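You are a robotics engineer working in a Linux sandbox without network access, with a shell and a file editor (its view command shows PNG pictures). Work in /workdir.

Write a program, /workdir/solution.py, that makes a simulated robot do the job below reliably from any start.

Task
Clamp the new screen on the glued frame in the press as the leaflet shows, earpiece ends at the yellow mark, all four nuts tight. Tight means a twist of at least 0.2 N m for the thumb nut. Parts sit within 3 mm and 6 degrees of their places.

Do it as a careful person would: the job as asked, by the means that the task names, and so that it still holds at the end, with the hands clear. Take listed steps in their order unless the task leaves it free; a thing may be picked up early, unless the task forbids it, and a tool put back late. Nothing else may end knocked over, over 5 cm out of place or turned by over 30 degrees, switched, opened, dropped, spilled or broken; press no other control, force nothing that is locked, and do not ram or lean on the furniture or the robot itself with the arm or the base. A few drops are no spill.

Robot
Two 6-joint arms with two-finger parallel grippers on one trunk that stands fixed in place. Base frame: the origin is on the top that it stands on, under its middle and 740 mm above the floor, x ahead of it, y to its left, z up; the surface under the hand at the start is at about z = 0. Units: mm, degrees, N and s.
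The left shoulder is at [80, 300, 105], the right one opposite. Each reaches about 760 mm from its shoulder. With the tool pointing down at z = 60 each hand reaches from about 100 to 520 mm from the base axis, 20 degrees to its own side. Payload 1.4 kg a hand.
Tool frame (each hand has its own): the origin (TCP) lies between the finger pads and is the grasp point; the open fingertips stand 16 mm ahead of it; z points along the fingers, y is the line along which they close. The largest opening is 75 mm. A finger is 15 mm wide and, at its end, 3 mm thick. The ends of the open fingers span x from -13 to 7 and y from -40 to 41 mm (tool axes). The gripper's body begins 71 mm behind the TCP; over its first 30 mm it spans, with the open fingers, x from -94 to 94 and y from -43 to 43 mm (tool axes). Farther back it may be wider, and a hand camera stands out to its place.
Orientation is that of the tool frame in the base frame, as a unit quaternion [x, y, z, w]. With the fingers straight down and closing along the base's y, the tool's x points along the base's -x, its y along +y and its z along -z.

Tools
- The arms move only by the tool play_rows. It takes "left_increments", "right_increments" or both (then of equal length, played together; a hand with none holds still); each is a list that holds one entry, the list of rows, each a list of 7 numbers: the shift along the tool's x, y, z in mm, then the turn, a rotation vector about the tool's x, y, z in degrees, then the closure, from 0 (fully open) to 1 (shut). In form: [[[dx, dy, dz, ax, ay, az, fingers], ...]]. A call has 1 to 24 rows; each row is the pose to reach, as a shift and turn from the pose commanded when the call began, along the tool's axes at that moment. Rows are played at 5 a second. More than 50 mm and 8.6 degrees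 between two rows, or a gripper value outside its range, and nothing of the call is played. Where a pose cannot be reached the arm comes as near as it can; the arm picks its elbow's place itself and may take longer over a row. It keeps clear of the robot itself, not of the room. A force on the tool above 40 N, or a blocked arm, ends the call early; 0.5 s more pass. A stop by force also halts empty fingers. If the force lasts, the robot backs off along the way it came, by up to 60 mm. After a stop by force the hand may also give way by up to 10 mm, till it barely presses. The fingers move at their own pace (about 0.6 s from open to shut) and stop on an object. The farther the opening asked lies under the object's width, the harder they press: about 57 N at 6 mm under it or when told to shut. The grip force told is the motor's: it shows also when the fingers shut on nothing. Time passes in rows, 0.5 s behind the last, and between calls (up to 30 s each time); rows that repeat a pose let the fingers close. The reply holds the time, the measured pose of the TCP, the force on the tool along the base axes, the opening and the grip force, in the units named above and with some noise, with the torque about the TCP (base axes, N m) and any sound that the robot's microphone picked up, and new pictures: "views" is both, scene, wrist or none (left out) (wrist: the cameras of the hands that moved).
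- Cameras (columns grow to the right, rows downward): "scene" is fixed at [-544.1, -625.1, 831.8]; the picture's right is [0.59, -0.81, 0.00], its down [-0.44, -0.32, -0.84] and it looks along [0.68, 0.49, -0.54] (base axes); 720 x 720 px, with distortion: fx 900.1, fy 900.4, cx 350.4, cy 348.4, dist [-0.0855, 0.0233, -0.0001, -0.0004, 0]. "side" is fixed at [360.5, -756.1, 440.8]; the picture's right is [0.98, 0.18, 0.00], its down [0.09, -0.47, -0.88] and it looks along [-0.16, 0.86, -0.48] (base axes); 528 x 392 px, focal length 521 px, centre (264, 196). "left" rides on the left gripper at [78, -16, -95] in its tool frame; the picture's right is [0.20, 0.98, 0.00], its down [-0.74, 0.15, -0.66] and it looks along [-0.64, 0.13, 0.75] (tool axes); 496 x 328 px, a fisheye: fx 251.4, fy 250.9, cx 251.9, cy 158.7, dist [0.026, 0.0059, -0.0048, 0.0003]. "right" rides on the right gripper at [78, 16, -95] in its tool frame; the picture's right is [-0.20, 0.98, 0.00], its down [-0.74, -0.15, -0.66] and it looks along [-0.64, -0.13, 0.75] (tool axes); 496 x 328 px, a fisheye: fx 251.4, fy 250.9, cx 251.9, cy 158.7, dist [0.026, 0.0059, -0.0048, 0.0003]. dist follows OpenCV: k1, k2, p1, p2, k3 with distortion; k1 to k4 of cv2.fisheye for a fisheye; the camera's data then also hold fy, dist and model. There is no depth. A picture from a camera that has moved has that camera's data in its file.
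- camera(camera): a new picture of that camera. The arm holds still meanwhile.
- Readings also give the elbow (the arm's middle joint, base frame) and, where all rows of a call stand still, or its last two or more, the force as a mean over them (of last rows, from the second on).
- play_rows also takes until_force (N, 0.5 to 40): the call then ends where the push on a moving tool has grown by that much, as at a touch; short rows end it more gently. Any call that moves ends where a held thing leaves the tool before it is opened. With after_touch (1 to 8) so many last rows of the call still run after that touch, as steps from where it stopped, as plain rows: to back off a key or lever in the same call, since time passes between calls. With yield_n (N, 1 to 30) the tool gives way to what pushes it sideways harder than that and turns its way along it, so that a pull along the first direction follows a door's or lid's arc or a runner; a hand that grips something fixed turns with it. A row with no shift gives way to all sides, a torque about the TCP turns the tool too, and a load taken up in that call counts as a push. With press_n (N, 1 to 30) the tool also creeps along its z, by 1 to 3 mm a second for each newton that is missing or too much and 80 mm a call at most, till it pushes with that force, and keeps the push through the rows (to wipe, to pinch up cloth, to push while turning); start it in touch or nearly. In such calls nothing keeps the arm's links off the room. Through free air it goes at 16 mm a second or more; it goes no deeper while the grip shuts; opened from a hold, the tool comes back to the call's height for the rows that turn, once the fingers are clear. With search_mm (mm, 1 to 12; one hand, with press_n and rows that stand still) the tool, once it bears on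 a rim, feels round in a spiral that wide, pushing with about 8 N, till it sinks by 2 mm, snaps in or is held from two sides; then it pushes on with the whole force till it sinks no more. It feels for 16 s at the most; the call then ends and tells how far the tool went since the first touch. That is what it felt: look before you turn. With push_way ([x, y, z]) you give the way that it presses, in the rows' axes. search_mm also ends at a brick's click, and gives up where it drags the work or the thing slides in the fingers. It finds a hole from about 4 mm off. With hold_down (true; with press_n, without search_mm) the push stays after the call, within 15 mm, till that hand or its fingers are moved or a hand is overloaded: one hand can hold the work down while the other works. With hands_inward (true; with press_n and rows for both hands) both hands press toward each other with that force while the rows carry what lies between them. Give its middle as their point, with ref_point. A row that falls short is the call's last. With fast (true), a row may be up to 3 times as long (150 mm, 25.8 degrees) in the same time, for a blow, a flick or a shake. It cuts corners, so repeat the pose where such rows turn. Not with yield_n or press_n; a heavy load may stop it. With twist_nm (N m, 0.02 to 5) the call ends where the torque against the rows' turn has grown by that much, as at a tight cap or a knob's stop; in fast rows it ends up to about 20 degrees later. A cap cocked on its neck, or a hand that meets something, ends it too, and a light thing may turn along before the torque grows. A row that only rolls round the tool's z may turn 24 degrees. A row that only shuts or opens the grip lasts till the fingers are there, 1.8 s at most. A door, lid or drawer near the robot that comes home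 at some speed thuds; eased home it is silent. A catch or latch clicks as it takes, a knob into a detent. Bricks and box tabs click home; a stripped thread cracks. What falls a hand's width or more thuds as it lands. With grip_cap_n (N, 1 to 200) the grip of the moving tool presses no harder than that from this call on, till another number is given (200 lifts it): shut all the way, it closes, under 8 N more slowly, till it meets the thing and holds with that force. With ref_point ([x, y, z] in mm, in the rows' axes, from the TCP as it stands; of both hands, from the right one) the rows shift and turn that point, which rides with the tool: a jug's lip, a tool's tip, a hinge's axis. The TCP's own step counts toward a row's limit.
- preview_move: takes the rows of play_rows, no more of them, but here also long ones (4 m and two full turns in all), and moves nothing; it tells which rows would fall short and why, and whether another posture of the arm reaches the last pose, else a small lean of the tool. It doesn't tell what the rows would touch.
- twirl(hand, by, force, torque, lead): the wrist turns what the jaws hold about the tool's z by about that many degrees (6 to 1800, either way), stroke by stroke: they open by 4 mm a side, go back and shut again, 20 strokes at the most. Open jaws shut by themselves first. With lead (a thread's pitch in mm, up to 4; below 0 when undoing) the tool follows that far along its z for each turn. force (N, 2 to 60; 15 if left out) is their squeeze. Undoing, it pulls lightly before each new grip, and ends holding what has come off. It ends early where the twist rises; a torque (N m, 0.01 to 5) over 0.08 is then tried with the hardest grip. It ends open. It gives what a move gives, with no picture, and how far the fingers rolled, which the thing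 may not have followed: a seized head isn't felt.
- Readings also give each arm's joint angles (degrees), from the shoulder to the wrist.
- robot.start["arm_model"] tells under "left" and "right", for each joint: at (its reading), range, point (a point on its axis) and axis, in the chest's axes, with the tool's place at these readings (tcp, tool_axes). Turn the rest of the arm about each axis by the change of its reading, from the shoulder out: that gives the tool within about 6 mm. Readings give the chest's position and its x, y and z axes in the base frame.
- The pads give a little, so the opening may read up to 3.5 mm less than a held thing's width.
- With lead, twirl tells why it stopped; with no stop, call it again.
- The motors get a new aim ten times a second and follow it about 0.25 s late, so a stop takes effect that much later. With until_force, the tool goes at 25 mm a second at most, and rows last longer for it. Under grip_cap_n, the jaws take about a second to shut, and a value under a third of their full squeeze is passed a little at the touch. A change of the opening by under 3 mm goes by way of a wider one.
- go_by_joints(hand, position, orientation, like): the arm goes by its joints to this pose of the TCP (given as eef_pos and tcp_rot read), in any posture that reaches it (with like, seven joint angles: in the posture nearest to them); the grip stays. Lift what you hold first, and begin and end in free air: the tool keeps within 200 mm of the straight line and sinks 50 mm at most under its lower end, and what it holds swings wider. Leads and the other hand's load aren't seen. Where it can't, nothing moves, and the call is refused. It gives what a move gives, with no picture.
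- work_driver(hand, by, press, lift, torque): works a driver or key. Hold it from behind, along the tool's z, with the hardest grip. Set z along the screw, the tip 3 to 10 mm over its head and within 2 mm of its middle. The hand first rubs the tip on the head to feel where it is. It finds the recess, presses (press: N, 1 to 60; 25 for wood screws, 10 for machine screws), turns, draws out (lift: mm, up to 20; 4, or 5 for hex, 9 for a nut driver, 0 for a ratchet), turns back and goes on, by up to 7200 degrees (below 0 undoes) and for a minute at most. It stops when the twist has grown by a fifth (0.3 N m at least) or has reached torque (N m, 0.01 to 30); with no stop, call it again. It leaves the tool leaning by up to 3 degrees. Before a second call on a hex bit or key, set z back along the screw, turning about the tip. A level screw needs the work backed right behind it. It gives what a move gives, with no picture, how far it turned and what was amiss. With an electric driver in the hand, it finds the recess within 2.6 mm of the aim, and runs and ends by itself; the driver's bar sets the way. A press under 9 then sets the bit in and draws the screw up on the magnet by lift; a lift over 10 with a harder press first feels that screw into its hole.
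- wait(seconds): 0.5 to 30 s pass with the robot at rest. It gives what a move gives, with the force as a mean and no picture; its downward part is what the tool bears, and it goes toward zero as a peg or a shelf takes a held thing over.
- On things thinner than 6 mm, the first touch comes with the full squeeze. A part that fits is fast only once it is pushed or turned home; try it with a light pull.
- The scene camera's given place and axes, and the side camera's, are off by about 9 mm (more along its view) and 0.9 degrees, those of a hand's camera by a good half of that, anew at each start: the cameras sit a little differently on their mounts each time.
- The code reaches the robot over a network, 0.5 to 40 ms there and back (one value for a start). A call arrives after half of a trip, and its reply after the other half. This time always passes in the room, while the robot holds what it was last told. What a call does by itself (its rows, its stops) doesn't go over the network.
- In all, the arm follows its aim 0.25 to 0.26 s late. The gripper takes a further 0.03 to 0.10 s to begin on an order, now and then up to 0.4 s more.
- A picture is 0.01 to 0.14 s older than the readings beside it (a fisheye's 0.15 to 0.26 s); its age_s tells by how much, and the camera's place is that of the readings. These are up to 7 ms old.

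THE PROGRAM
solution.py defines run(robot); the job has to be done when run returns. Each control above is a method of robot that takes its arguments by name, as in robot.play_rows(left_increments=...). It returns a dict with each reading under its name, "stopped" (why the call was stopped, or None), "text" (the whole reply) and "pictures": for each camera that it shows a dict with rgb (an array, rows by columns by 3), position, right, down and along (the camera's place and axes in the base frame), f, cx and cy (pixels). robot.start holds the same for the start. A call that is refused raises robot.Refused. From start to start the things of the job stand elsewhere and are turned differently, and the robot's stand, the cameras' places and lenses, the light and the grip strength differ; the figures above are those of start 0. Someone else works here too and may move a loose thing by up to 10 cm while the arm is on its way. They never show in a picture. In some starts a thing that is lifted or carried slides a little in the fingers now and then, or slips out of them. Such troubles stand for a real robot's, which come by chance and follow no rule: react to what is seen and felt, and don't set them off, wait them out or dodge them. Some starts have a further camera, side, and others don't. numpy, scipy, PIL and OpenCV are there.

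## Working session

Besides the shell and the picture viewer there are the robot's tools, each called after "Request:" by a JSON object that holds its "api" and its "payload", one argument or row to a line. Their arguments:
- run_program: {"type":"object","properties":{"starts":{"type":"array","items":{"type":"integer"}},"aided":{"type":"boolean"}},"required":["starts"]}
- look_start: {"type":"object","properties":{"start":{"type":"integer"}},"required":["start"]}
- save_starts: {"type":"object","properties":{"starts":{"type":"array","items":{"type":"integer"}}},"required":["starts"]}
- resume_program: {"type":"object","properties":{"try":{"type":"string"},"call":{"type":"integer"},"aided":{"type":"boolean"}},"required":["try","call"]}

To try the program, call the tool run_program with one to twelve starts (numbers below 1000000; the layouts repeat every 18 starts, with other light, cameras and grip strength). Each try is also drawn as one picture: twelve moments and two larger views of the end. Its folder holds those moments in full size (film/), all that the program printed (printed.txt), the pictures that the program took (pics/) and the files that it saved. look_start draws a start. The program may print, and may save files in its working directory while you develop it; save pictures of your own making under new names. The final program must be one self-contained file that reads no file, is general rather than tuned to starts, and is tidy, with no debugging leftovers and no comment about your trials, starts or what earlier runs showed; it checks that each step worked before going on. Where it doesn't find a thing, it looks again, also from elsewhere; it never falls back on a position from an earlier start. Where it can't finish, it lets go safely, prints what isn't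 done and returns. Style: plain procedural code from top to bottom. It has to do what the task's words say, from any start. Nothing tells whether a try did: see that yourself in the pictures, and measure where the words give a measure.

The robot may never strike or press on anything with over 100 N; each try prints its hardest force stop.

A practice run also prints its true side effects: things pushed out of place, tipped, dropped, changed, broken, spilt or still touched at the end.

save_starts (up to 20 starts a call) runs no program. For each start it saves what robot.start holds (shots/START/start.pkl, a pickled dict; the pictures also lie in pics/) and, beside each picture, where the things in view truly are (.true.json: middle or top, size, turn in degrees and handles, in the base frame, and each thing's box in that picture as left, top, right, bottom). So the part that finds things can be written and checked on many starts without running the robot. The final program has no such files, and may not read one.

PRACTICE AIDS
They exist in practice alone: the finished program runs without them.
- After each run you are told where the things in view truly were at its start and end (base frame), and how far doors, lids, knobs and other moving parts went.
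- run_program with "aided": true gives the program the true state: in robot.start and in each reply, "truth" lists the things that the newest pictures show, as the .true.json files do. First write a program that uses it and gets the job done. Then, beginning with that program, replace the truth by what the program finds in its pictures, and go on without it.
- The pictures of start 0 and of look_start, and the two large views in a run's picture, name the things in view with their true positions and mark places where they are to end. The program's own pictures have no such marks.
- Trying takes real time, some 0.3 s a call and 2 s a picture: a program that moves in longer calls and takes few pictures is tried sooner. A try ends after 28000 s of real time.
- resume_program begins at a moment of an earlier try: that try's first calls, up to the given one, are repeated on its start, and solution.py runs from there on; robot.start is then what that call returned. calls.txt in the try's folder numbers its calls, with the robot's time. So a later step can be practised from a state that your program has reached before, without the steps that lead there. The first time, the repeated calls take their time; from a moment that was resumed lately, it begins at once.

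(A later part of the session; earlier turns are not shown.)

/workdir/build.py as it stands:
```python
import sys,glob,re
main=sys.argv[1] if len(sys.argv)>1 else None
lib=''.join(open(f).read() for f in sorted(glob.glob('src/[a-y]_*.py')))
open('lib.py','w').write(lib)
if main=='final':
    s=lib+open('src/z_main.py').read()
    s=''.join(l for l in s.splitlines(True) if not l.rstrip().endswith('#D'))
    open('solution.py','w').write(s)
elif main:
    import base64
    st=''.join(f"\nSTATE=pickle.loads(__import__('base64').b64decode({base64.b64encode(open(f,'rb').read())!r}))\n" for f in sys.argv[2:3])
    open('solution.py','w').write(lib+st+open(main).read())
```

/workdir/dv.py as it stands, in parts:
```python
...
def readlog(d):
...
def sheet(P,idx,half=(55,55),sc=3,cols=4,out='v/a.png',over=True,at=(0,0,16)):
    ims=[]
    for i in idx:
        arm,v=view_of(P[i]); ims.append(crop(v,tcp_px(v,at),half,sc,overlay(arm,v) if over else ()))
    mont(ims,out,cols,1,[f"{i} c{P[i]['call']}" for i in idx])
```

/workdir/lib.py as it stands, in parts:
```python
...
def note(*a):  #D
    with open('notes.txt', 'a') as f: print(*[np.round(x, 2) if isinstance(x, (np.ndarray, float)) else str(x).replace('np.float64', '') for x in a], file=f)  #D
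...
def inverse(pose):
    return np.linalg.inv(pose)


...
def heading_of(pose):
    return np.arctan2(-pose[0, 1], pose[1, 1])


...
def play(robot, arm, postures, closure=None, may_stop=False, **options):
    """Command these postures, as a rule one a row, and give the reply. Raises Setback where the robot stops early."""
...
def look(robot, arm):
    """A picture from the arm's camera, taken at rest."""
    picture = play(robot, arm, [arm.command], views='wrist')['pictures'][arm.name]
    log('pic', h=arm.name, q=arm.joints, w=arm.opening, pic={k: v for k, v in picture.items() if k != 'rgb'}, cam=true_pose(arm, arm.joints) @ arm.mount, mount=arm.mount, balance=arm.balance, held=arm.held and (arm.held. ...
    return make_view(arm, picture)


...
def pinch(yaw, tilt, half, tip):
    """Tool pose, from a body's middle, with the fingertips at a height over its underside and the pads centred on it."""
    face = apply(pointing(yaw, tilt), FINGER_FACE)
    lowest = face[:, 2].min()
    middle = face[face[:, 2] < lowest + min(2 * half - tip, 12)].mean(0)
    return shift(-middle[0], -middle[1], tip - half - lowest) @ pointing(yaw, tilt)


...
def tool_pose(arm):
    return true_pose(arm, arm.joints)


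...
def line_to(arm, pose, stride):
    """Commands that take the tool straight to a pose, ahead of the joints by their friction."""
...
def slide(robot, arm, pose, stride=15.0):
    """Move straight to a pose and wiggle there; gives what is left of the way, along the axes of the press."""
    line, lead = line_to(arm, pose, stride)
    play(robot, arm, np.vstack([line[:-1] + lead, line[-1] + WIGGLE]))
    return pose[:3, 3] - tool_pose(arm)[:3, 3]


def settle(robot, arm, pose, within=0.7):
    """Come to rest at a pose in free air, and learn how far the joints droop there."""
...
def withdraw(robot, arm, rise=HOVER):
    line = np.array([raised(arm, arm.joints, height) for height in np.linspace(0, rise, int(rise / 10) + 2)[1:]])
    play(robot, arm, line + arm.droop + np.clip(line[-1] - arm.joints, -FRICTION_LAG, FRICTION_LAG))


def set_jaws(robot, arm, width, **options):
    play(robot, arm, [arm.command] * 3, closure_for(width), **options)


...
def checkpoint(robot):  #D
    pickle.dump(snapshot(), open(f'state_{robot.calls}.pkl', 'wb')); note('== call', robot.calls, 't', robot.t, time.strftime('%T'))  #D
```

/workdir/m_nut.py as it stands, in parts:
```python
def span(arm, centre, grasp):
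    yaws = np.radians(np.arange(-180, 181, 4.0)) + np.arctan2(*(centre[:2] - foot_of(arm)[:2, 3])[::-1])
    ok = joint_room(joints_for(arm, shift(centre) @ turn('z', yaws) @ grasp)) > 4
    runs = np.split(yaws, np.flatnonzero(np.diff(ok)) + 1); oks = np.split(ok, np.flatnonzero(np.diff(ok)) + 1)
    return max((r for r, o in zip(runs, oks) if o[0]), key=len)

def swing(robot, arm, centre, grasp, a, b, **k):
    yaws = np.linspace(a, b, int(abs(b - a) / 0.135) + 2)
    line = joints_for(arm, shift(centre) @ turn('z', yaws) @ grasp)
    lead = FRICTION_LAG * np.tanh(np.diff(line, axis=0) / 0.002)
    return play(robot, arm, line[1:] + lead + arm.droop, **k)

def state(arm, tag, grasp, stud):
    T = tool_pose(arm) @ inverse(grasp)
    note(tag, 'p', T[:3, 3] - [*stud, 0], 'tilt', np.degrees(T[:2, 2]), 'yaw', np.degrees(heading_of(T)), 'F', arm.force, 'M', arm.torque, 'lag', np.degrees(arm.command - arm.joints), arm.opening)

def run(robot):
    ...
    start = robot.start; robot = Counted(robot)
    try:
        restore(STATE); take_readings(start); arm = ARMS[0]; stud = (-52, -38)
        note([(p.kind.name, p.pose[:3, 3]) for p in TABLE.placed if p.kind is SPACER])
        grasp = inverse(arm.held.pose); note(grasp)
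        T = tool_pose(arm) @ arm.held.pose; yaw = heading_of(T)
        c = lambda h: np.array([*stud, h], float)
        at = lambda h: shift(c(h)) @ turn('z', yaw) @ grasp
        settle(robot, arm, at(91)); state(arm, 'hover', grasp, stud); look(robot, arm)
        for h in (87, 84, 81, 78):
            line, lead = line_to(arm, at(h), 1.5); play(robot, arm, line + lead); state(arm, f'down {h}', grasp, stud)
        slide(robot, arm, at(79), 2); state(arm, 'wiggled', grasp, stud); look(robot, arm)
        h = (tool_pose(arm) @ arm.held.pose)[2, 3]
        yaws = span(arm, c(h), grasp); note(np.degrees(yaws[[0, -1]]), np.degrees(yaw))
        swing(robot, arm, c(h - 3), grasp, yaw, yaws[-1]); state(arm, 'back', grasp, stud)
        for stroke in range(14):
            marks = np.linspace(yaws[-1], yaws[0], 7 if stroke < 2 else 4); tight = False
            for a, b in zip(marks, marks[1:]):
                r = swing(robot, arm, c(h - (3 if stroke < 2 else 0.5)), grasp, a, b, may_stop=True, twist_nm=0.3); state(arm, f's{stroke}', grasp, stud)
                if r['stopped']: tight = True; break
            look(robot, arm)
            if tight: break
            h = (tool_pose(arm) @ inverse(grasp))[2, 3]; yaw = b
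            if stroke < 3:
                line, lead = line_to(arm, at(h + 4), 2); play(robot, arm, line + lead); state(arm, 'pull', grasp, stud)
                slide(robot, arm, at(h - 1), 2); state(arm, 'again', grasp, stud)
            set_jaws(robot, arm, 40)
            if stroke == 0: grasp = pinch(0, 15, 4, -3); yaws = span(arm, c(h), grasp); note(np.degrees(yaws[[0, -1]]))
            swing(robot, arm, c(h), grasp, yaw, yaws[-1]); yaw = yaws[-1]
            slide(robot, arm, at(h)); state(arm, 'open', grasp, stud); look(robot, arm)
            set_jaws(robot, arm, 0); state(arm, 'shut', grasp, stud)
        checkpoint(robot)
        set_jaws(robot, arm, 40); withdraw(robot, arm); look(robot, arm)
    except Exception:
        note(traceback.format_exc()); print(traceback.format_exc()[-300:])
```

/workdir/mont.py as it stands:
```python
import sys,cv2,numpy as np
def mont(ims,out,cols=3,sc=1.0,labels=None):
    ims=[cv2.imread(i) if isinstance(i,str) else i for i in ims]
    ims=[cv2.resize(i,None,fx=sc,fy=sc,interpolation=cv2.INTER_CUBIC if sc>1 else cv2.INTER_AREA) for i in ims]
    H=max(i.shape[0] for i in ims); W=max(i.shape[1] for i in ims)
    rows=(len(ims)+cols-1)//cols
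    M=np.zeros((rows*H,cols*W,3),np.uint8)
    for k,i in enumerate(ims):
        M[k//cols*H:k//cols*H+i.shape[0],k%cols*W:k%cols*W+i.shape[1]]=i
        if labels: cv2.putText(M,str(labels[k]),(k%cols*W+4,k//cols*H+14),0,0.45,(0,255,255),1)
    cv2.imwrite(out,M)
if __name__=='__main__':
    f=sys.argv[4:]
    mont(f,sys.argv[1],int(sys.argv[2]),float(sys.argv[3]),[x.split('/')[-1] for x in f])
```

```bash
cd /workdir && sed 's/  */ /g; s/\[ /[/g; s/ \]/]/g' runs/012_start15/notes.txt | cut -c1-190 | head -120
```

```text
[('spacer', array([-52. , -38. , 65.5])), ('spacer', array([-52. , 38. , 65.5])), ('spacer', array([52. , 38. , 65.5]))]
[[-0.99 0. 0.14 -4.48]
 [0. 1. -0. -0.07]
 [-0.14 -0. -0.99 13.28]
 [0. 0. 0. 1.]]
 settle [0.27 -0.49 0.72] [-0.04 -0.24 -0.32 0.12 -0.06 -0.02]
 settle [-0.31 -0.07 -0.06] [-0.09 -0.34 -0.2 0.02 -0.1 -0.06]
hover p [0.27 0.09 91.05] tilt [0.18 -0.06] yaw 0.03 F [-0.4 -0.6 0.3] M [0.02 -0.01 0.05] lag [-0.13 -0.43 -0.09 -0.08 -0.14 -0.1] 24.9
down 87 p [-0.75 0.38 86.26] tilt [0.17 -0.17] yaw 0.04 F [0.9 -0.6 0.6] M [0. 0.01 0.03] lag [-0.1 -0.48 0.36 -0.52 -0.1 -0.08] 24.9
down 84 p [0.58 -0.24 83.64] tilt [0.06 0.06] yaw 0.02 F [0.3 -0.1 -0.3] M [0.01 0.1 -0.01] lag [-0.13 -0.5 0.42 -0.37 -0.18 -0.11] 24.9
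down 81 p [0.41 -0.46 83.52] tilt [-0.05 0.16] yaw -0.1 F [1.7 -1.2 3.4] M [0.12 0.1 -0.03] lag [-0.22 -0.37 0.96 -0.83 -0.29 -0.31] 24.9
down 78 p [0.4 -0.5 83.3] tilt [-0.41 0.4] yaw 0.0 F [0.2 -1.6 5.2] M [0.25 0.06 -0.02] lag [-0.14 0.29 1.03 -0.96 -0.2 -0.25] 24.9
wiggled p [0.39 -0.53 83.29] tilt [-0.4 0.5] yaw -0.12 F [-0.3 -0.3 1.2] M [0.08 0. -0.02] lag [-0.12 0.22 0.09 -0.18 -0.2 -0.22] 24.9
[-163.05 68.95] 0.03
back p [3.2 8.8 84.5] tilt [-1.65 -1.75] yaw 67.64 F [1.6 1.9 -1.2] M [0.02 -0.1 -0.32] lag [-0.49 -0.15 0.49 -0.27 2.82 -1.86] 23.1
s0 p [8.73 4.06 84.48] tilt [-2.2 -0.86] yaw 30.68 F [1.5 2. -1.] M [0.07 -0.04 0.05] lag [-0.64 0.65 -0.17 -0.39 2.45 0.3] 23.0
s0 p [9.89 -3.15 83.49] tilt [-2.22 0.9] yaw -7.94 F [-0.2 2.4 -0.4] M [0.04 -0.09 0.04] lag [-0.66 0.49 -0.28 1.07 1.24 0.41] 23.0
s0 p [7.13 -9.22 84.19] tilt [-1.86 2.28] yaw -46.7 F [0.3 -0.5 -0.8] M [-0.07 0.05 0.07] lag [-0.29 -0.02 0.29 1.89 0.16 0.84] 23.3
s0 p [0.4 -11.25 84.48] tilt [-0.42 3.03] yaw -85.54 F [1.5 -3.1 3.6] M [-0.02 0.17 0.03] lag [-0.06 -0.26 0.56 2.24 -1.32 1.08] 23.3
s0 p [-5.57 -8.88 84.46] tilt [0.94 2.57] yaw -124.68 F [0.7 -2.9 3.] M [0.18 0.23 0.05] lag [0.12 -0.26 0.6 0.96 -2.08 0.6] 23.2
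s0 p [-9.52 -2.16 83.95] tilt [1.91 1.05] yaw -162.99 F [-2.1 0. 1.9] M [-0.11 -0.05 0.08] lag [0.45 -0.35 0.62 -0.78 -2.68 0.61] 23.2
pull p [-9.52 -1.95 84.34] tilt [2.36 0.43] yaw -163.28 F [-2.8 0.3 -4.] M [-0.14 -0.03 -0.04] lag [0.5 -0.02 -1.34 -0.08 -2.61 0.19] 22.9
again p [-9.66 -2.27 84.1] tilt [2.1 0.63] yaw -163.37 F [-1.5 -1.1 0.] M [0.08 0.07 -0.04] lag [0.34 -0.16 -0.04 -1.21 -2.12 -0.09] 22.8
[-159.05 64.95]
open p [1.18 -0.56 85.37] tilt [-0.22 0.26] yaw 65.19 F [-0.7 -0.5 -0.7] M [-0.02 0. 0.05] lag [-0.19 -0.27 0.04 0.01 -0.13 0.09] 39.6
shut p [0.16 0.06 85.5] tilt [0.03 0.13] yaw 65.07 F [0.8 -0.8 0.] M [0.02 0.04 -0.04] lag [-0.18 -0.26 0.05 -0.25 -0.21 -0.04] 24.2
s1 p [0.26 -0.39 85.34] tilt [-0.29 0.67] yaw 28.08 F [-0.3 -0.2 0.8] M [0.12 0.06 0.07] lag [-0.19 -0.43 0.7 -0.71 0.09 0.73] 24.1
s1 p [-0.57 -0.68 85.1] tilt [-0.51 0.5] yaw -9.57 F [1. -1.7 1.5] M [-0.02 0.12 0.04] lag [0.15 -0.3 0.51 -0.56 0.42 0.67] 24.1
s1 p [0.26 -0.1 84.81] tilt [-0.21 0.53] yaw -47.04 F [-0.2 0.1 -0.2] M [-0.11 0.14 0.06] lag [-0.11 -0.1 0.39 -0.61 0.07 0.29] 24.1
s1 p [-0.44 -0.56 84.79] tilt [0.01 0.3] yaw -84.15 F [-1.2 1. 1.5] M [-0.07 0.1 0.03] lag [0.04 0.63 -0.31 -0.09 0.16 0.64] 24.1
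s1 p [0.32 0.16 84.47] tilt [-0.1 0.34] yaw -121.33 F [-0.6 1.7 0.2] M [-0.06 0.12 0.02] lag [-0.19 0.73 -0.5 0.13 0.17 0.62] 24.1
s1 p [-0.08 0.63 84.8] tilt [-0.12 0.12] yaw -158.71 F [-0.9 1.1 1.] M [0. 0.07 0.03] lag [-0.2 0.73 -0.42 -0.09 -0.54 0.64] 24.1
pull p [-0.92 0.84 85.11] tilt [0.12 0.06] yaw -158.84 F [-1.8 1.7 -5.7] M [-0.14 -0.18 -0.03] lag [-0.17 0.03 -1.91 1.33 -0.37 0.29] 24.1
again p [-0.4 0.03 84.99] tilt [-0.01 0.16] yaw -158.93 F [0.6 1.1 -0.2] M [-0.02 0.04 0.06] lag [-0.11 -0.12 -0.18 -0.08 -0.22 0.04] 24.1
open p [1.21 -0.67 86.06] tilt [-0.35 0.29] yaw 65.02 F [0. -0.9 -0.2] M [0. -0.01 -0.01] lag [-0.13 -0.17 -0.09 0.18 -0.04 -0.02] 40.3
shut p [-0.24 -0.04 85.99] tilt [0.02 0.13] yaw 65.07 F [-0.4 0.2 0.3] M [-0.06 -0.03 0.03] lag [-0.11 -0.22 -0.05 -0.19 -0.21 0.03] 24.8
s2 p [-0.43 -0.77 85.5] tilt [-0.28 0.38] yaw -9.44 F [0.6 -0.4 -1.2] M [-0.12 0.14 0.03] lag [0.1 -0.64 0.27 -0.24 0.35 0.77] 24.8
s2 p [0.03 -0.67 85.3] tilt [0.1 0.22] yaw -84.16 F [-1.8 1.1 0.9] M [-0.1 -0.04 0.06] lag [-0.01 0.37 -0.63 0.36 0.14 0.59] 24.8
s2 p [0.12 0.88 85.55] tilt [-0.03 -0.33] yaw -158.77 F [0.5 1.1 -1.] M [-0.05 -0.04 0.02] lag [-0.11 0.32 -0.5 0.02 -0.3 0.69] 24.8
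pull p [-0.6 1.1 85.67] tilt [0.1 -0.39] yaw -159.01 F [-1.5 2.1 -5.8] M [-0.03 -0.14 0.02] lag [0.06 -0.55 -1.58 0.99 0.31 0.35] 24.8
again p [-0.19 0.18 85.72] tilt [-0.06 -0.18] yaw -159.09 F [-0.1 -0.1 -0.7] M [0.03 0.01 -0.01] lag [0. -0.34 0.09 -0.34 0.06 0.01] 24.8
open p [1.11 -0.26 87.19] tilt [-0.38 0.13] yaw 65.02 F [0.4 -0.3 -0.7] M [-0.02 -0.01 0.03] lag [-0.1 -0.18 0. -0.01 0.09 0.03] 39.8
shut p [-0.33 0.25 87.31] tilt [-0.07 0.06] yaw 65.06 F [-0.6 0.8 -0.4] M [-0.01 -0.02 0.02] lag [-0.08 -0.14 -0.03 -0.29 -0.1 0.07] 24.2
s3 p [0.16 -0.8 86.81] tilt [-0.41 0.37] yaw -9.56 F [0.2 -0.9 -4.9] M [-0.05 0.03 0.06] lag [0.07 -0.64 0.38 -0.25 0.41 0.61] 24.2
s3 p [0.35 -0.61 86.58] tilt [-0.15 0.46] yaw -84.04 F [-0.9 0.4 2.5] M [-0.08 0.14 0.04] lag [-0.05 0.67 -0.87 0.66 0.17 0.67] 24.2
s3 p [-0.9 0.63 86.41] tilt [0.01 0.03] yaw -158.72 F [-0.7 -0.3 0.1] M [0.28 0.22 0.03] lag [-0.1 0.66 -0.89 0.3 -0.58 0.71] 24.2
open p [0.66 -0.39 88.17] tilt [-0.2 0.26] yaw 65.13 F [-0.3 0.4 -0.1] M [-0.03 0.01 0.02] lag [-0.15 -0.16 -0.01 -0.04 -0.15 0.07] 40.2
shut p [-0.35 0.44 88.41] tilt [-0.08 0.08] yaw 65.15 F [0.9 2.4 0.] M [-0.03 0.01 -0.02] lag [-0.1 -0.09 -0.05 -0.31 -0.11 0.15] 24.5
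s4 p [0.72 0.08 87.91] tilt [-0.39 0.42] yaw -9.21 F [1.7 -2.1 -0.5] M [0.13 0.08 0.05] lag [-0.13 -0.57 0.33 -0.28 0.4 0.76] 24.5
s4 p [-0.07 -0.23 87.88] tilt [-0.17 0.46] yaw -84.2 F [1.2 0.7 0.2] M [0.03 0.41 0.07] lag [-0.04 0.8 -0.94 0.59 0.15 0.51] 24.5
s4 p [-0.97 0.57 87.42] tilt [-0.18 -0.21] yaw -158.98 F [-1.9 3.2 -0.2] M [-0.53 -0.2 0.08] lag [0.08 0.62 -0.82 0.23 -0.28 0.67] 24.5
open p [0.76 -0.09 89.2] tilt [-0.23 0.1] yaw 65.04 F [-0.6 0.1 -0.2] M [0.01 0.03 -0.03] lag [-0.12 -0.23 0.05 -0.13 -0.01 0.01] 39.6
shut p [0.22 0.2 89.18] tilt [-0.04 0.23] yaw 65.15 F [1.3 -0.3 0.5] M [0.08 0.08 0.] lag [-0.22 -0.13 -0.08 -0.13 -0.23 0.01] 23.9
s5 p [0.12 -0.44 88.79] tilt [-0.38 0.48] yaw -9.57 F [0.8 -2.8 1.1] M [0.29 0.02 0.06] lag [-0.02 -0.52 0.21 -0.13 0.3 0.54] 23.9
s5 p [0.26 -0.47 88.42] tilt [-0.2 0.04] yaw -83.96 F [-2.5 1.5 0.1] M [-0.05 -0.15 0.04] lag [0.13 0.46 -0.67 0.43 0.54 0.85] 23.9
s5 p [-0.61 0.57 88.14] tilt [-0.05 -0.28] yaw -159.24 F [-2.3 4.4 0.4] M [-0.31 -0.14 0.01] lag [0.01 0.4 -0.65 0.06 -0.28 0.33] 23.9
open p [0.86 -0.54 90.44] tilt [-0.42 0.39] yaw 65.1 F [1. 0.4 0.] M [-0.03 0.01 0.] lag [-0.12 0.03 -0.12 0.12 -0.07 0.08] 40.2
shut p [-0.29 0.29 90.38] tilt [-0.04 0.22] yaw 65.06 F [-0.4 1.3 0.4] M [0.02 0. -0.01] lag [-0.16 -0.04 -0.06 -0.24 -0.23 -0.03] 24.6
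s6 p [0.29 -0.29 90.27] tilt [-0.38 0.59] yaw -9.7 F [2.3 -2.1 -0.7] M [-0.02 0.02 0.03] lag [-0.1 -0.43 0.29 -0.2 0.19 0.34] 24.6
s6 p [0.32 -0.43 89.7] tilt [-0.12 0.3] yaw -83.88 F [-1.6 0.9 -0.9] M [-0.07 -0.08 0.07] lag [-0.02 0.59 -0.68 0.45 0.29 0.83] 24.6
s6 p [-0.89 0.59 89.58] tilt [-0.24 0.09] yaw -158.7 F [-0.5 0.3 -0.7] M [0.26 0.12 0.] lag [-0.03 0.88 -1.04 0.49 -0.46 0.83] 24.6
open p [0.84 -0.73 91.67] tilt [-0.29 0.19] yaw 65.03 F [0.1 -1. -0.4] M [0.03 -0.02 0.02] lag [-0.07 -0.23 0.15 -0.13 -0.03 0.05] 39.9
shut p [-0.01 -0.56 92.95] tilt [-0.11 0.33] yaw 65.14 F [-0.2 0.7 -0.1] M [0.03 0. 0.01] lag [-0.11 -0.1 0.27 -0.42 -0.26 0.11] 0.0
s7 p [-0.17 0.15 92.] tilt [-0.18 0.25] yaw -9.43 F [0.8 -1. 0.5] M [0.04 0.01 0.] lag [-0.05 -0.66 0.67 -0.76 0.33 0.63] 0.0
s7 p [-0.28 -0.86 91.88] tilt [-0.26 0.37] yaw -84.35 F [-1.1 0.8 0.5] M [0.04 -0.01 0.04] lag [0.14 0.75 -0.7 0.4 0.28 0.51] 0.0
s7 p [-1.03 -0.36 91.84] tilt [-0.3 0.38] yaw -159.26 F [-0.3 0.2 -0.6] M [-0.04 0.05 0.02] lag [0.01 0.96 -0.95 0.44 -0.57 0.3] 0.0
open p [0.59 -0.26 93.77] tilt [-0.2 0.27] yaw 65.13 F [-0.5 -0.1 -1.1] M [-0.02 -0.02 -0.02] lag [-0.16 -0.14 -0.01 -0.07 -0.15 0.06] 40.0
shut p [0.69 -0.17 93.77] tilt [-0.2 0.27] yaw 65.13 F [-0.1 0.1 0.1] M [-0.03 0.02 0.] lag [-0.18 -0.13 -0.01 -0.07 -0.14 0.03] 0.0
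s8 p [0.25 0.66 93.74] tilt [-0.42 0.01] yaw -9.63 F [1.1 -0.6 0.2] M [0.05 -0.01 0.01] lag [0.03 -0.66 0.54 -0.62 0.64 0.44] 0.0
s8 p [0.03 -0.87 93.79] tilt [-0.54 0.25] yaw -84.66 F [-1.2 -0.7 -0.4] M [0.02 0. 0.01] lag [0.25 0.78 -0.81 0.55 0.52 0.27] 0.0
s8 p [-0.16 -0.96 94.06] tilt [-0.25 0.16] yaw -159.29 F [-2.2 0.3 -0.6] M [0.01 0.03 0.] lag [0.05 0.54 -0.44 0.16 -0.45 0.31] 0.0
open p [1.07 -0.82 96.43] tilt [-0.31 0.44] yaw 65.02 F [-0.3 -1.2 0.3] M [0.02 -0.01 -0.05] lag [-0.17 -0.09 0.02 0.09 -0.17 -0.08] 40.1
shut p [0.99 -0.51 96.44] tilt [-0.41 0.38] yaw 65.01 F [-0.5 -0.1 0.] M [0.03 -0.02 -0.02] lag [-0.14 -0.01 -0.08 0.12 -0.06 -0.04] 0.0
s9 p [-0.23 0.93 96.12] tilt [-0.2 0.02] yaw -9.41 F [0.9 -0.7 0.2] M [0.03 -0.03 0.01] lag [-0.04 -0.69 0.61 -0.83 0.5 0.62] 0.0
s9 p [0.62 -1.51 96.28] tilt [-0.58 0.34] yaw -84.24 F [0.1 0.6 0.] M [0. 0.01 0.02] lag [0.24 0.69 -0.69 0.67 0.57 0.68] 0.0
s9 p [-0.69 -0.69 96.25] tilt [-0.27 0.3] yaw -159.49 F [-0.2 0.1 -0.5] M [-0.03 -0.01 0.02] lag [0.04 0.75 -0.73 0.3 -0.51 0.07] 0.0
open p [0.52 -0.34 98.54] tilt [-0.18 0.42] yaw 65.19 F [-0.5 -0.2 -0.3] M [0.01 0. 0.] lag [-0.21 -0.05 -0.03 -0.04 -0.27 0.06] 39.9
shut p [0.35 -0.43 98.55] tilt [-0.27 0.36] yaw 65.12 F [-1.2 0.4 0.7] M [-0.04 0.01 -0.01] lag [-0.12 -0.02 -0.06 -0.03 -0.17 0.09] 0.2
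s10 p [-0.33 -0.35 98.06] tilt [-0.29 0.31] yaw -9.91 F [1. -1.3 1.4] M [0.04 -0.04 -0.02] lag [0.06 -0.6 0.44 -0.41 0.3 0.26] 0.2
s10 p [-0.95 -0.4 97.9] tilt [-0.28 0.2] yaw -84.6 F [-0.7 0. -0.2] M [0. 0.01 0.] lag [0.24 0.78 -0.87 0.4 0.38 0.34] 0.2
s10 p [-0.79 -0.79 98.37] tilt [-0.24 0.05] yaw -159.3 F [-1.3 0.4 -1.1] M [-0.04 0.04 0.04] lag [0.14 0.57 -0.51 0.13 -0.39 0.39] 0.2
open p [0.35 -0.33 100.48] tilt [-0.27 0.19] yaw 64.87 F [0.1 -0.5 0.4] M [0.02 -0.01 0.01] lag [-0.06 -0.12 -0.01 -0.06 -0.03 -0.1] 40.2
shut p [0.44 -0.14 100.48] tilt [-0.29 0.19] yaw 65.03 F [-0.8 -0.6 0.3] M [-0.03 -0.02 -0.02] lag [-0.09 -0.09 -0.04 -0.07 -0.03 0.03] 0.1
s11 p [0.11 -0.05 100.58] tilt [-0.18 0.07] yaw -9.88 F [0.9 -0.8 0.2] M [0.01 0.01 0.] lag [0.01 -0.86 0.82 -0.78 0.38 0.22] 0.1
s11 p [0.8 -0.97 100.29] tilt [-0.27 0.36] yaw -84.44 F [-0.7 0. 0.1] M [-0.01 -0.02 0.02] lag [0.02 0.53 -0.55 0.44 0.25 0.3] 0.1
s11 p [-0.75 -0.63 100.07] tilt [-0.14 0.21] yaw -159.51 F [-1.3 0.7 -1.5] M [0.02 -0.02 -0.02] lag [0.02 0.61 -0.67 0.22 -0.54 0.03] 0.1
open p [0.19 0.13 102.67] tilt [-0.19 0.25] yaw 65.04 F [0.3 0.4 -0.3] M [0.01 0. 0.] lag [-0.15 -0.03 -0.14 -0.04 -0.14 -0.03] 39.9
shut p [0.3 -0.18 102.75] tilt [-0.25 0.35] yaw 65.03 F [0.9 -0.9 0.4] M [-0.02 0. -0.02] lag [-0.14 0.01 -0.17 0.06 -0.16 -0.03] 0.0
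s12 p [-0.42 -0.19 102.74] tilt [-0.18 0.2] yaw -9.78 F [0.9 -1.6 0.7] M [0.02 -0.04 0.03] lag [0.04 -0.73 0.64 -0.67 0.32 0.37] 0.0
s12 p [0.34 -0.87 103.1] tilt [-0.59 0.18] yaw -84.4 F [-1.1 0.2 -1.2] M [0.01 -0.01 0.] lag [0.26 0.71 -0.65 0.48 0.66 0.51] 0.0
s12 p [-0.07 -1.27 103.26] tilt [-0.25 0.19] yaw -159.51 F [-1.8 0.5 -0.8] M [0.02 -0.04 0.02] lag [0.06 0.46 -0.28 0.05 -0.45 0.09] 0.0
open p [0.76 -0.51 105.27] tilt [-0.19 0.25] yaw 65.04 F [0.5 -0.4 -0.4] M [-0.01 0. -0.01] lag [-0.15 -0.23 0.13 -0.11 -0.14 -0.03] 40.1
shut p [0.55 -0.1 105.29] tilt [-0.14 0.17] yaw 65.14 F [0.2 0.7 -0.5] M [0.06 -0.04 0.01] lag [-0.16 -0.23 0.13 -0.23 -0.13 0.07] 0.2
s13 p [-1.04 0.66 105.33] tilt [-0.29 0.34] yaw -9.68 F [-0.2 -1.2 1.2] M [0.04 0.04 0.03] lag [0.01 -0.34 0.22 -0.46 0.31 0.44] 0.2
s13 p [-0.43 -0.49 104.9] tilt [-0.25 0.2] yaw -84.28 F [-1.3 0.4 -1.3] M [0. -0.02 0.03] lag [0.17 0.67 -0.74 0.4 0.41 0.59] 0.2
s13 p [-0. 0.02 105.81] tilt [-0.2 -0.06] yaw -159.32 F [-0.2 -0.3 0.4] M [0.01 0.03 0.03] lag [-0.03 0.45 -0.26 -0.14 -0.31 0.2] 0.2
open p [0.44 -0.25 108.05] tilt [-0.25 0.35] yaw 65.03 F [-0.2 -0.1 -0.2] M [-0.01 -0.01 -0.03] lag [-0.15 -0.03 -0.04 -0.03 -0.16 -0.04] 40.0
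shut p [0.53 -0.15 108.05] tilt [-0.25 0.35] yaw 65.03 F [-0.2 0.3 0.9] M [-0.02 -0.01 -0.01] lag [-0.18 -0.03 -0.04 -0.02 -0.16 -0.07] 0.0
== call 162 t 1662.4 22:58:37
```

```bash
cd /workdir && cat > t48.py <<'E'
from dv import *
import sys
L,P=readlog(sys.argv[1])
for k,e in enumerate(P):
    tr=e['truth'] or []
    print(k,e['t'],[ {a:b for a,b in t.items() if a not in('box','size','name')} for t in tr if 'nut' in str(t.get('name')) and t.get('middle',[0,0,0])[2]>60])
print([t['name'] for t in P[0]['truth']])
sheet(P,[0,1,2,3,4,6,12,14],half=(60,55),sc=2,cols=4,over=False)
E
python3 t48.py 012_start15 | cut -c1-250 | head -34
```

```text
0 1338.8 []
1 1346.5 []
2 1359.4 []
3 1375.6 []
4 1387.1 []
5 1401.9 []
6 1411.8 []
7 1426.6 []
8 1436.3 []
9 1447.7 []
10 1457.7 []
11 1469.2 []
12 1479.0 []
13 1490.4 []
14 1500.1 []
15 1511.4 []
16 1521.2 []
17 1532.9 []
18 1542.8 []
19 1554.2 []
20 1564.0 []
21 1575.6 []
22 1585.5 []
23 1597.0 []
24 1606.8 []
25 1618.4 []
26 1628.2 []
27 1639.6 []
28 1649.5 []
29 1661.1 []
30 1666.1 []
['bed pad', 'glued frame', 'new screen', 'pressure plate', 'stop peg', 'stop peg', 'stop peg', 'stop peg', 'stop peg', 'stop peg', 'clamp bar', 'clamp bar', 'nylon spacer', 'nylon spacer', 'nylon spacer', 'nylon spacer']
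```

View /workdir/v/a.png

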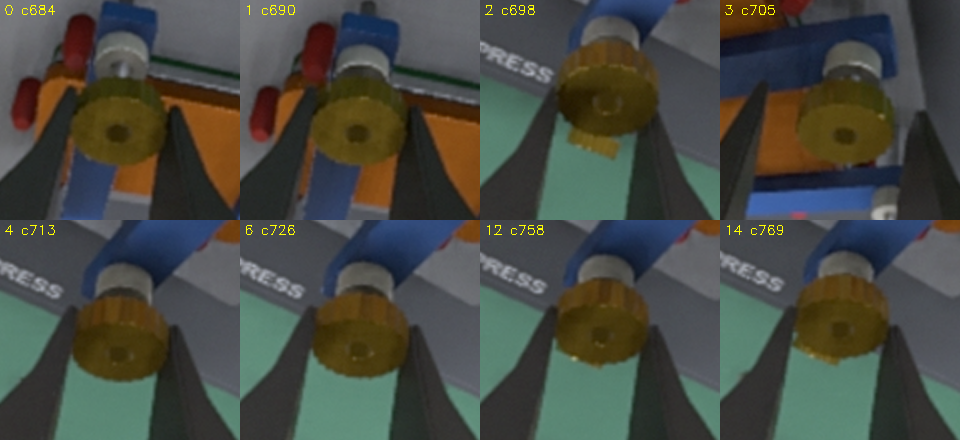

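```bash
cd /workdir && python3 - <<'E'
s=open('m_nut.py').read()
s=s[:s.index("        settle(robot, arm, at(91))")]+'''        settle(robot, arm, at(91)); state(arm, 'hover', grasp, stud)
        line, lead = line_to(arm, at(80), 2); play(robot, arm, line + lead); state(arm, 'down', grasp, stud)
        line, lead = line_to(arm, at(88), 2); play(robot, arm, line + lead); state(arm, 'pull', grasp, stud)
        line, lead = line_to(arm, at(80), 2); play(robot, arm, line + lead); state(arm, 'down', grasp, stud)
        yaws = span(arm, c(83), grasp); h = 83.0
        for stroke in range(14):
            r = swing(robot, arm, c(h - (stroke == 0)), grasp, yaw, yaws[0], may_stop=True, twist_nm=0.1); state(arm, f's{stroke}', grasp, stud)
            look(robot, arm)
            if r['stopped']: note(r['text']); break
            h = max(80, h - (yaw - yaws[0]) / 6.28); yaw = yaws[0]
            if stroke == 0:
                line, lead = line_to(arm, at(h + 5), 2); play(robot, arm, line + lead); state(arm, 'pull', grasp, stud)
                slide(robot, arm, at(h), 2)
            set_jaws(robot, arm, 40)
            if stroke == 0: grasp = pinch(0, 15, 4, -3); yaws = span(arm, c(h), grasp); note(np.degrees(yaws[[0, -1]]))
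            swing(robot, arm, c(h), grasp, yaw, yaws[-1]); yaw = yaws[-1]
            slide(robot, arm, at(h)); set_jaws(robot, arm, 0); state(arm, 'shut', grasp, stud)
        yaw = heading_of(tool_pose(arm) @ inverse(grasp)); h = 80
        for again in range(2):
            set_jaws(robot, arm, 40); swing(robot, arm, c(h), grasp, yaw, yaws[-1] - 0.5); yaw = yaws[-1] - 0.5
            slide(robot, arm, at(h)); set_jaws(robot, arm, 0); state(arm, 'shut', grasp, stud); look(robot, arm)
            for step in range(24 if again == 0 else 10):
                d = np.radians(2 if step < 10 else 5); swing(robot, arm, c(h), grasp, yaw, yaw - d); yaw -= d; state(arm, f'step {np.degrees(yaw):.0f}', grasp, stud)
            look(robot, arm)
        checkpoint(robot)
        set_jaws(robot, arm, 40); withdraw(robot, arm); look(robot, arm)
    except Exception:
        note(traceback.format_exc()); print(traceback.format_exc()[-300:])
'''
open('m_nut.py','w').write(s)
E
python3 build.py m_nut.py runs/009_start15/state_620.pkl && python3 -c "import solution"
```

```text
(no output)
```

Request:
{"api": "resume_program", "payload": {
  "try": "009_start15",
  "call": 620,
  "aided": true
}}

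```text
start 15: the program ran to its end; ended at 1684 s after 155 calls; force stops 0; side effects: none; picture: runs/013_start15/film.png
truly, at the start (base frame, mm): bed pad middle [430.0, 305.0, 18.0], turned -90.0 degrees; glued frame middle [340.0, 305.0, 19.0], turned -90.0 degrees; new screen middle [250.0, 305.0, 17.0], turned -90.0 degrees; pressure plate middle [476.0, -189.0, 14.0], turned 2.0 degrees; stop peg middle [155.0, 144.0, 17.0], turned -120.0 degrees; stop peg middle [355.0, -336.0, 17.0], turned 166.0 degrees; stop peg middle [245.0, -133.0, 25.0], turned 159.0 degrees; stop peg middle [301.0, -87.0, 25.0], turned -110.0 degrees; stop peg middle [470.0, 103.0, 25.0], turned -157.0 degrees; stop peg middle [354.0, -278.0, 25.0], turned -134.0 degrees; clamp bar middle [340.0, 405.0, 13.0], turned -90.0 degrees; clamp bar middle [340.0, 455.0, 13.0], turned -90.0 degrees; nylon spacer middle [145.0, -100.0, 5.0], turned 74.0 degrees; nylon spacer middle [300.0, -26.0, 13.0], turned -123.0 degrees; nylon spacer middle [410.0, -23.0, 13.0], turned 5.0 degrees; nylon spacer middle [155.0, -196.0, 5.0], turned -173.0 degrees
truly, at the end (base frame, mm): bed pad middle [340.0, 100.0, 27.0], turned 89.0 degrees; glued frame middle [339.0, 100.0, 33.0], turned -90.0 degrees; pressure plate middle [339.0, 97.0, 45.0], turned 90.0 degrees; stop peg middle [341.0, 169.0, 31.0], turned -124.0 degrees; stop peg middle [304.0, 48.0, 31.0], turned -60.0 degrees; stop peg middle [339.0, 30.0, 32.0], turned -169.0 degrees; stop peg middle [375.0, 48.0, 31.0], turned -101.0 degrees; clamp bar middle [340.0, 63.0, 59.0], turned -90.0 degrees; clamp bar middle [339.0, 137.0, 56.0], turned -90.0 degrees; nylon spacer middle [132.0, 34.0, 5.0],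 turned -5.0 degrees; nylon spacer middle [287.0, 61.0, 63.0], turned -63.0 degrees; nylon spacer middle [287.0, 138.0, 65.0], turned -68.0 degrees; nylon spacer middle [391.0, 137.0, 66.0], turned -134.0 degrees; thumb nut middle [196.0, 22.0, 10.0], turned 143.0 degrees; thumb nut middle [288.0, 62.0, 74.0], turned 19.0 degrees; thumb nut middle [146.0, -248.0, 7.0], turned 18.0 degrees
```

```bash
cd /workdir; sed 's/  */ /g; s/\[ /[/g; s/ \]/]/g' runs/013_start15/notes.txt | cut -c1-210 | tail -n +6 | grep -v '^ settle' | sed 's/tilt \[[^]]*\] //' | head -100
```

```text
hover p [0.83 -0.34 91.84] yaw 0.02 F [-0.2 -0.2 0.] M [-0.01 -0.02 -0.02] lag [-0.1 -0.36 0.06 -0.02 0.02 -0.04] 24.9
down p [-0.07 -0.72 83.43] yaw 0.14 F [1.6 -1. 5.5] M [0.07 0.06 0.01] lag [-0.06 -0.17 1.32 -1.15 0.07 0.1] 24.9
pull p [0.06 0.37 85.55] yaw 0.26 F [-0.5 0.8 -1.7] M [0. 0. 0.02] lag [-0.04 -0.47 -1.21 0.92 0.01 0.35] 24.9
down p [-0.2 -0.23 83.43] yaw 0.14 F [0. -1.3 6.] M [0.03 -0.03 0.02] lag [-0.18 -0.21 1.3 -1.21 -0.09 0.23] 24.9
s0 p [-0.76 0.27 83.88] yaw -162.59 F [1. -1. 0.4] M [0.17 0.17 0.06] lag [0.15 -0.46 0.37 0.56 -0.56 0.9] 24.9
pull p [-0.86 1.04 84.06] yaw -162.85 F [-0.3 1.5 -5.1] M [-0.18 -0.17 0.03] lag [-0.17 0.15 -1.54 1.07 -0.31 0.51] 24.9
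[-159.05 64.95]
shut p [-0.08 -0.11 83.08] yaw 65.05 F [0.8 -0.3 1.] M [-0.02 -0.07 -0.03] lag [-0.07 -0.15 -0.17 0.1 -0.04 0.1] 24.4
s1 p [-0.24 1.42 82.04] yaw -159.22 F [0.4 0.6 0.1] M [0.16 0.14 0.11] lag [-0.12 0.58 -1.11 0.58 -0.16 0.26] 24.4
shut p [-0.44 -0.22 82.77] yaw 64.93 F [0. 1.4 -0.3] M [-0.06 -0.06 0.01] lag [-0.2 -0.28 0.06 -0.13 -0.34 -0.18] 24.6
s2 p [0.04 1.47 82.02] yaw -158.72 F [-0.1 -0.2 0.2] M [0.3 0.2 0.06] lag [-0.28 0.66 -1.06 0.62 -0.39 0.59] 24.6
shut p [-0.32 0.31 81.7] yaw 65.09 F [0.4 0.2 0.6] M [-0.03 0.03 0.03] lag [-0.2 -0.3 -0.02 -0.14 -0.22 -0.] 24.2
s3 p [-0.25 1.2 80.82] yaw -159.06 F [-0.9 0.7 0.] M [0.26 0.12 0.01] lag [-0.22 0.66 -1.19 0.71 -0.39 0.3] 24.2
shut p [-0.31 0.41 81.09] yaw 65.17 F [-0.7 0.3 0.] M [-0.02 0. 0.01] lag [-0.22 -0.17 -0.18 0. -0.24 0.06] 25.1
s4 p [-0.83 0.94 80.24] yaw -158.64 F [-0.8 0.9 0.] M [0.14 0.08 0.03] lag [-0.07 0.47 -0.95 0.51 -0.37 0.88] 25.1
shut p [-0.48 0.83 80.3] yaw 64.91 F [-1.2 0. -0.7] M [-0.11 -0.1 0.04] lag [-0.19 -0.08 -0.33 0.1 -0.12 -0.17] 24.1
s5 p [-0.71 1.05 79.33] yaw -158.98 F [-1.9 1.3 0.2] M [-0.24 -0.12 0.06] lag [-0.07 0.53 -1.09 0.6 -0.28 0.56] 24.1
shut p [-0.08 0.31 80.28] yaw 65.15 F [1. -0.6 -0.5] M [0.05 0.04 -0.01] lag [-0.19 -0.1 -0.3 0.17 -0.15 0.08] 24.7
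s6 p [-1.21 0.53 79.51] yaw -158.49 F [-0.9 -1.6 0.2] M [0.4 0.26 0.] lag [-0.01 0.55 -1.07 0.67 -0.46 1.1] 24.6
shut p [-0.18 0.63 80.] yaw 65.07 F [-1.2 1.1 0.8] M [-0.24 -0.21 0.03] lag [-0.2 -0.15 -0.3 0.12 -0.12 -0.02] 24.5
s7 p [-0.32 1.35 79.24] yaw -158.98 F [-0.7 2.3 -0.2] M [-0.21 -0.07 0.08] lag [-0.15 0.5 -1.07 0.58 -0.27 0.47] 24.5
shut p [-0.08 0.62 80.3] yaw 65.07 F [0.1 1. 0.2] M [-0.01 0. -0.02] lag [-0.21 -0.16 -0.22 0.05 -0.12 -0.03] 24.5
s8 p [-1.57 0.53 79.62] yaw -159.08 F [-2.6 1.9 0.6] M [-0.24 -0.23 0.06] lag [-0.09 0.49 -0.97 0.4 -0.62 0.38] 24.5
shut p [-0.49 0.73 79.59] yaw 65.08 F [0.4 -0.8 0.6] M [0.05 0.06 -0.01] lag [-0.23 -0.12 -0.43 0.21 -0.23 -0.05] 24.3
s9 p [-0.63 1.31 78.82] yaw -158.59 F [-1.7 -1. -0.3] M [0.39 0.11 0.07] lag [-0.22 0.65 -1.34 0.87 -0.51 0.77] 24.3
shut p [0.03 1.33 79.92] yaw 64.91 F [1.7 -1.3 0.1] M [0.02 0.15 0.] lag [-0.26 -0.06 -0.43 0.21 -0. -0.23] 25.0
s10 p [-1.29 1.11 79.13] yaw -158.82 F [-0.5 0.8 -0.6] M [0.04 0.07 0.05] lag [-0.28 0.53 -1.15 0.54 -0.78 0.44] 25.0
shut p [-0.3 0.92 80.09] yaw 65.08 F [1. -0.1 -0.3] M [-0.05 0. 0.03] lag [-0.28 -0.1 -0.34 0.11 -0.23 -0.1] 24.6
s11 p [-1.26 0.83 79.23] yaw -158.74 F [-0.9 -1. -0.2] M [0.36 0.15 0.03] lag [-0.15 0.47 -1.04 0.52 -0.62 0.67] 24.1
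shut p [-0.01 1.23 79.22] yaw 65.09 F [0.9 -0.5 -0.2] M [0.03 0.07 -0.02] lag [-0.35 -0.22 -0.4 0.18 -0.2 -0.15] 24.7
 stop: stopped in row 24 (left hand): the torque grew by the amount asked; the commanded pose is now the measured one []
s12 p [-0.69 -1.46 78.82] yaw -112.1 F [1.4 -0.9 0.2] M [0.07 0.17 -0.07] lag [-0.04 -0.34 -0.04 -0. -0.01 0.03] 24.8
t: 1632.4
left_eef_pos: [284.9, 58.6, 92.0]
left_tcp_rot: [0.812, 0.562, -0.13, 0.094]
left_ft_force: [0.6, 0.2, -0.4]
left_ft_torque: [0.09, 0.24, -0.01]
left_gripper_width: 24.8
left_grasp_force: 51.2
left_joint angles: [45.4, 9.3, 0.0, 101.0, 61.4, 73.4, -64.0]
left_elbow: [105.4, 254.5, 364.3]
right_eef_pos: [233.2, -474.5, 163.5]
right_tcp_rot: [0.383, 0.923, -0.016, 0.039]
right_ft_force: [-0.3, -0.2, 0.2]
right_ft_torque: [0.01, 0.0, 0.01]
right_gripper_width: 75.0
right_grasp_force: 0.0
right_joint angles: [-45.2, 0.0, 0.0, 95.1, 80.0, 90.0, -0.1]
right_elbow: [76.9, -314.4, 371.8]
left joints allow a turn about the tool's z of: [50.0, -190.0]
chest position: [-0.1, -0.1, 104.9]
chest axes: [[1.0, 0.0, 0.0], [0.0, 1.0, 0.0], [0.0, 0.0, 1.0]]
stopped in row 24 (left hand): the torque grew by the amount asked; the commanded pose is now the measured one
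shut p [0.12 -0.37 80.58] yaw 36.34 F [1.2 -0.6 0.2] M [0.08 0.08 -0.03] lag [-0.06 -0.38 0.12 -0.12 -0.01 0.05] 24.3
step 34 p [-0.39 -0.57 80.47] yaw 34.47 F [1.9 -1.2 -0.1] M [0.27 0.27 0.09] lag [-0.07 -0.61 0.23 -0.1 0.03 0.61] 24.3
step 32 p [-0.14 -0.41 80.57] yaw 32.91 F [0.5 -1.5 -0.4] M [-0.03 -0.06 0.08] lag [-0.09 -0.74 0.4 -0.35 0.15 1.04] 24.3
step 30 p [-0.28 -0.55 80.57] yaw 31.14 F [0.9 -0.9 1.] M [0.02 -0.03 0.12] lag [-0.01 -0.87 0.56 -0.56 0.29 1.34] 24.3
step 28 p [-0.31 -0.62 80.52] yaw 29.09 F [0.3 -1.9 0.3] M [-0.09 -0.07 0.09] lag [-0.01 -0.82 0.5 -0.48 0.28 1.29] 24.3
step 26 p [-0.35 -0.61 80.57] yaw 27.07 F [-0.6 -1.7 0.6] M [-0.02 -0.02 0.1] lag [-0.02 -0.76 0.43 -0.41 0.29 1.26] 24.3
step 24 p [-0.39 -0.67 80.54] yaw 25.17 F [1.3 -1.5 0.6] M [0.11 0.08 0.17] lag [0.01 -0.79 0.46 -0.47 0.35 1.39] 24.3
step 22 p [-0.34 -0.64 80.41] yaw 23.16 F [0.5 -0.6 0.6] M [-0.01 -0.01 0.06] lag [0.02 -0.83 0.49 -0.48 0.4 1.38] 24.3
step 20 p [0.19 -0.33 80.68] yaw 21.26 F [0.2 0.2 -0.3] M [-0.19 -0.14 0.16] lag [-0.07 -0.88 0.6 -0.58 0.44 1.39] 24.3
step 18 p [-0.08 -0.6 80.64] yaw 19.5 F [0. -0.7 0.4] M [-0.25 -0.17 0.18] lag [-0.03 -0.96 0.69 -0.71 0.43 1.68] 24.3
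step 16 p [0.17 -0.33 80.66] yaw 17.49 F [0.9 -3.2 1.4] M [0.26 0.16 0.19] lag [-0.11 -0.63 0.3 -0.29 0.39 1.58] 24.3
step 11 p [-0.05 -0.61 80.47] yaw 12.84 F [-0.7 -1.4 -0.3] M [0.01 -0.06 0.29] lag [0.07 -0.89 0.51 -0.52 0.62 2.06] 24.3
step 6 p [-0.23 -0.51 80.47] yaw 8.33 F [0.4 -1.5 -0.6] M [-0.04 0. 0.31] lag [0.03 -1.01 0.66 -0.77 0.62 2.51] 24.1
step 1 p [0.27 -0.36 80.27] yaw 3.67 F [-0.3 -0.9 -2.8] M [-0.08 -0.04 0.34] lag [-0.03 -0.68 0.21 -0.27 0.75 2.79] 24.0
step -4 p [0.22 -0.58 80.42] yaw -1.17 F [0.8 -1.2 -0.2] M [-0.06 -0.04 0.41] lag [-0.04 -0.69 0.27 -0.29 0.76 2.95] 24.0
step -9 p [0.05 -0.85 80.41] yaw -5.64 F [0.8 -2.1 0.1] M [-0.05 0.01 0.55] lag [-0.04 -0.97 0.62 -0.67 0.83 3.49] 24.0
step -14 p [0.23 -0.71 80.4] yaw -10.4 F [-0.1 -1.5 -0.2] M [0.04 -0.01 0.56] lag [-0.16 -0.68 0.27 -0.28 0.76 3.64] 24.1
step -19 p [-0.18 -1.19 80.54] yaw -14.78 F [0.7 -2.8 0.4] M [0.05 0.01 0.67] lag [0.02 -0.72 0.37 -0.4 1.07 4.38] 24.1
step -24 p [0.05 -1.33 80.56] yaw -19.31 F [-0.5 -1.5 0.] M [0.03 0. 0.73] lag [-0.05 -0.73 0.4 -0.36 1.07 4.78] 24.4
step -29 p [0.07 -1.75 80.59] yaw -23.75 F [0. -1.7 -0.2] M [0.04 0. 0.74] lag [-0. -0.77 0.48 -0.35 1.22 5.35] 24.5
step -34 p [0.11 -1.02 80.52] yaw -28.84 F [-0.8 -1.9 -0.6] M [0.04 -0.03 0.77] lag [-0.19 -0.72 0.44 -0.38 0.99 5.1] 24.4
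step -39 p [-1.03 -0.76 80.65] yaw -34.53 F [-0.4 -1.6 -0.7] M [0.03 0.06 0.7] lag [-0.06 -0.59 0.37 -0.53 0.88 4.53] 25.2
step -44 p [-0.18 -1.33 80.57] yaw -40.23 F [-0.4 -1.1 0.] M [0.04 0.01 0.53] lag [0. -0.51 0.26 -0.22 0.91 3.86] 24.6
step -49 p [-0.11 -0.68 80.51] yaw -46.03 F [-0.5 -1.2 0.1] M [0.05 -0.04 0.42] lag [-0.07 -0.34 0.05 -0.01 0.72 3.01] 24.2
step -54 p [-0.06 0.61 80.56] yaw -51.54 F [0.8 -0.5 0.1] M [0.02 -0.01 0.35] lag [-0.17 -0.06 -0.28 0.3 0.68 2.38] 24.2
shut p [0.41 0.09 80.45] yaw 36.31 F [-0.6 0.5 -0.9] M [0.09 0.02 0.03] lag [-0.21 -0.15 -0.19 0.21 -0.12 -0.12] 24.2
step 34 p [0.13 -0.2 80.64] yaw 36.1 F [1. -1.3 0.5] M [0.19 0.07 0.32] lag [-0.13 -0.97 0.7 -0.85 0.18 2.22] 24.2
step 32 p [0.36 0.04 80.7] yaw 35.34 F [1.1 -2.7 -0.1] M [0.14 0.11 0.58] lag [-0.21 -0.83 0.54 -0.89 0.24 3.41] 24.3
step 30 p [0.34 -0.03 80.65] yaw 33.95 F [-0.1 -2.3 1.] M [0.08 0.03 0.63] lag [-0.19 -0.6 0.25 -0.69 0.33 4.06] 24.3
step 28 p [0.2 -0.19 80.5] yaw 32.48 F [0.4 0.5 -0.8] M [0.01 0.06 0.73] lag [-0.17 -0.52 0.13 -0.64 0.37 4.62] 24.2
step 26 p [0.51 -0.1 80.43] yaw 30.57 F [0.3 -1.3 0.6] M [0.13 0.09 0.8] lag [-0.39 -0.49 0.06 -0.52 0.12 4.5] 24.3
step 24 p [0.47 -0.14 80.42] yaw 28.9 F [0.1 -0.7 -0.4] M [-0.03 0.04 0.71] lag [-0.34 -0.61 0.21 -0.73 0.26 4.89] 24.3
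step 22 p [0.04 -0.45 80.43] yaw 26.72 F [0.4 -1.2 -0.6] M [0.01 0.07 0.75] lag [-0.32 -0.36 -0.08 -0.41 0.15 4.72] 24.5
step 20 p [-0.32 -0.61 80.41] yaw 24.48 F [0.4 -2.1 0.2] M [0.01 0.01 0.66] lag [-0.26 -0.54 0.14 -0.63 0.16 4.53] 24.6
step 18 p [0.08 -0.53 80.46] yaw 21.88 F [0.9 -2.3 -0.3] M [0.04 0.06 0.57] lag [-0.25 -0.35 -0.09 -0.24 0.26 3.92] 24.6
step 16 p [0.73 -0.49 80.45] yaw 20.01 F [0. -1.9 -0.1] M [0.06 0.03 0.57] lag [-0.24 -0.5 0.09 -0.34 0.5 4.05] 24.8
== call 152 t 1680.1 23:14:51
```

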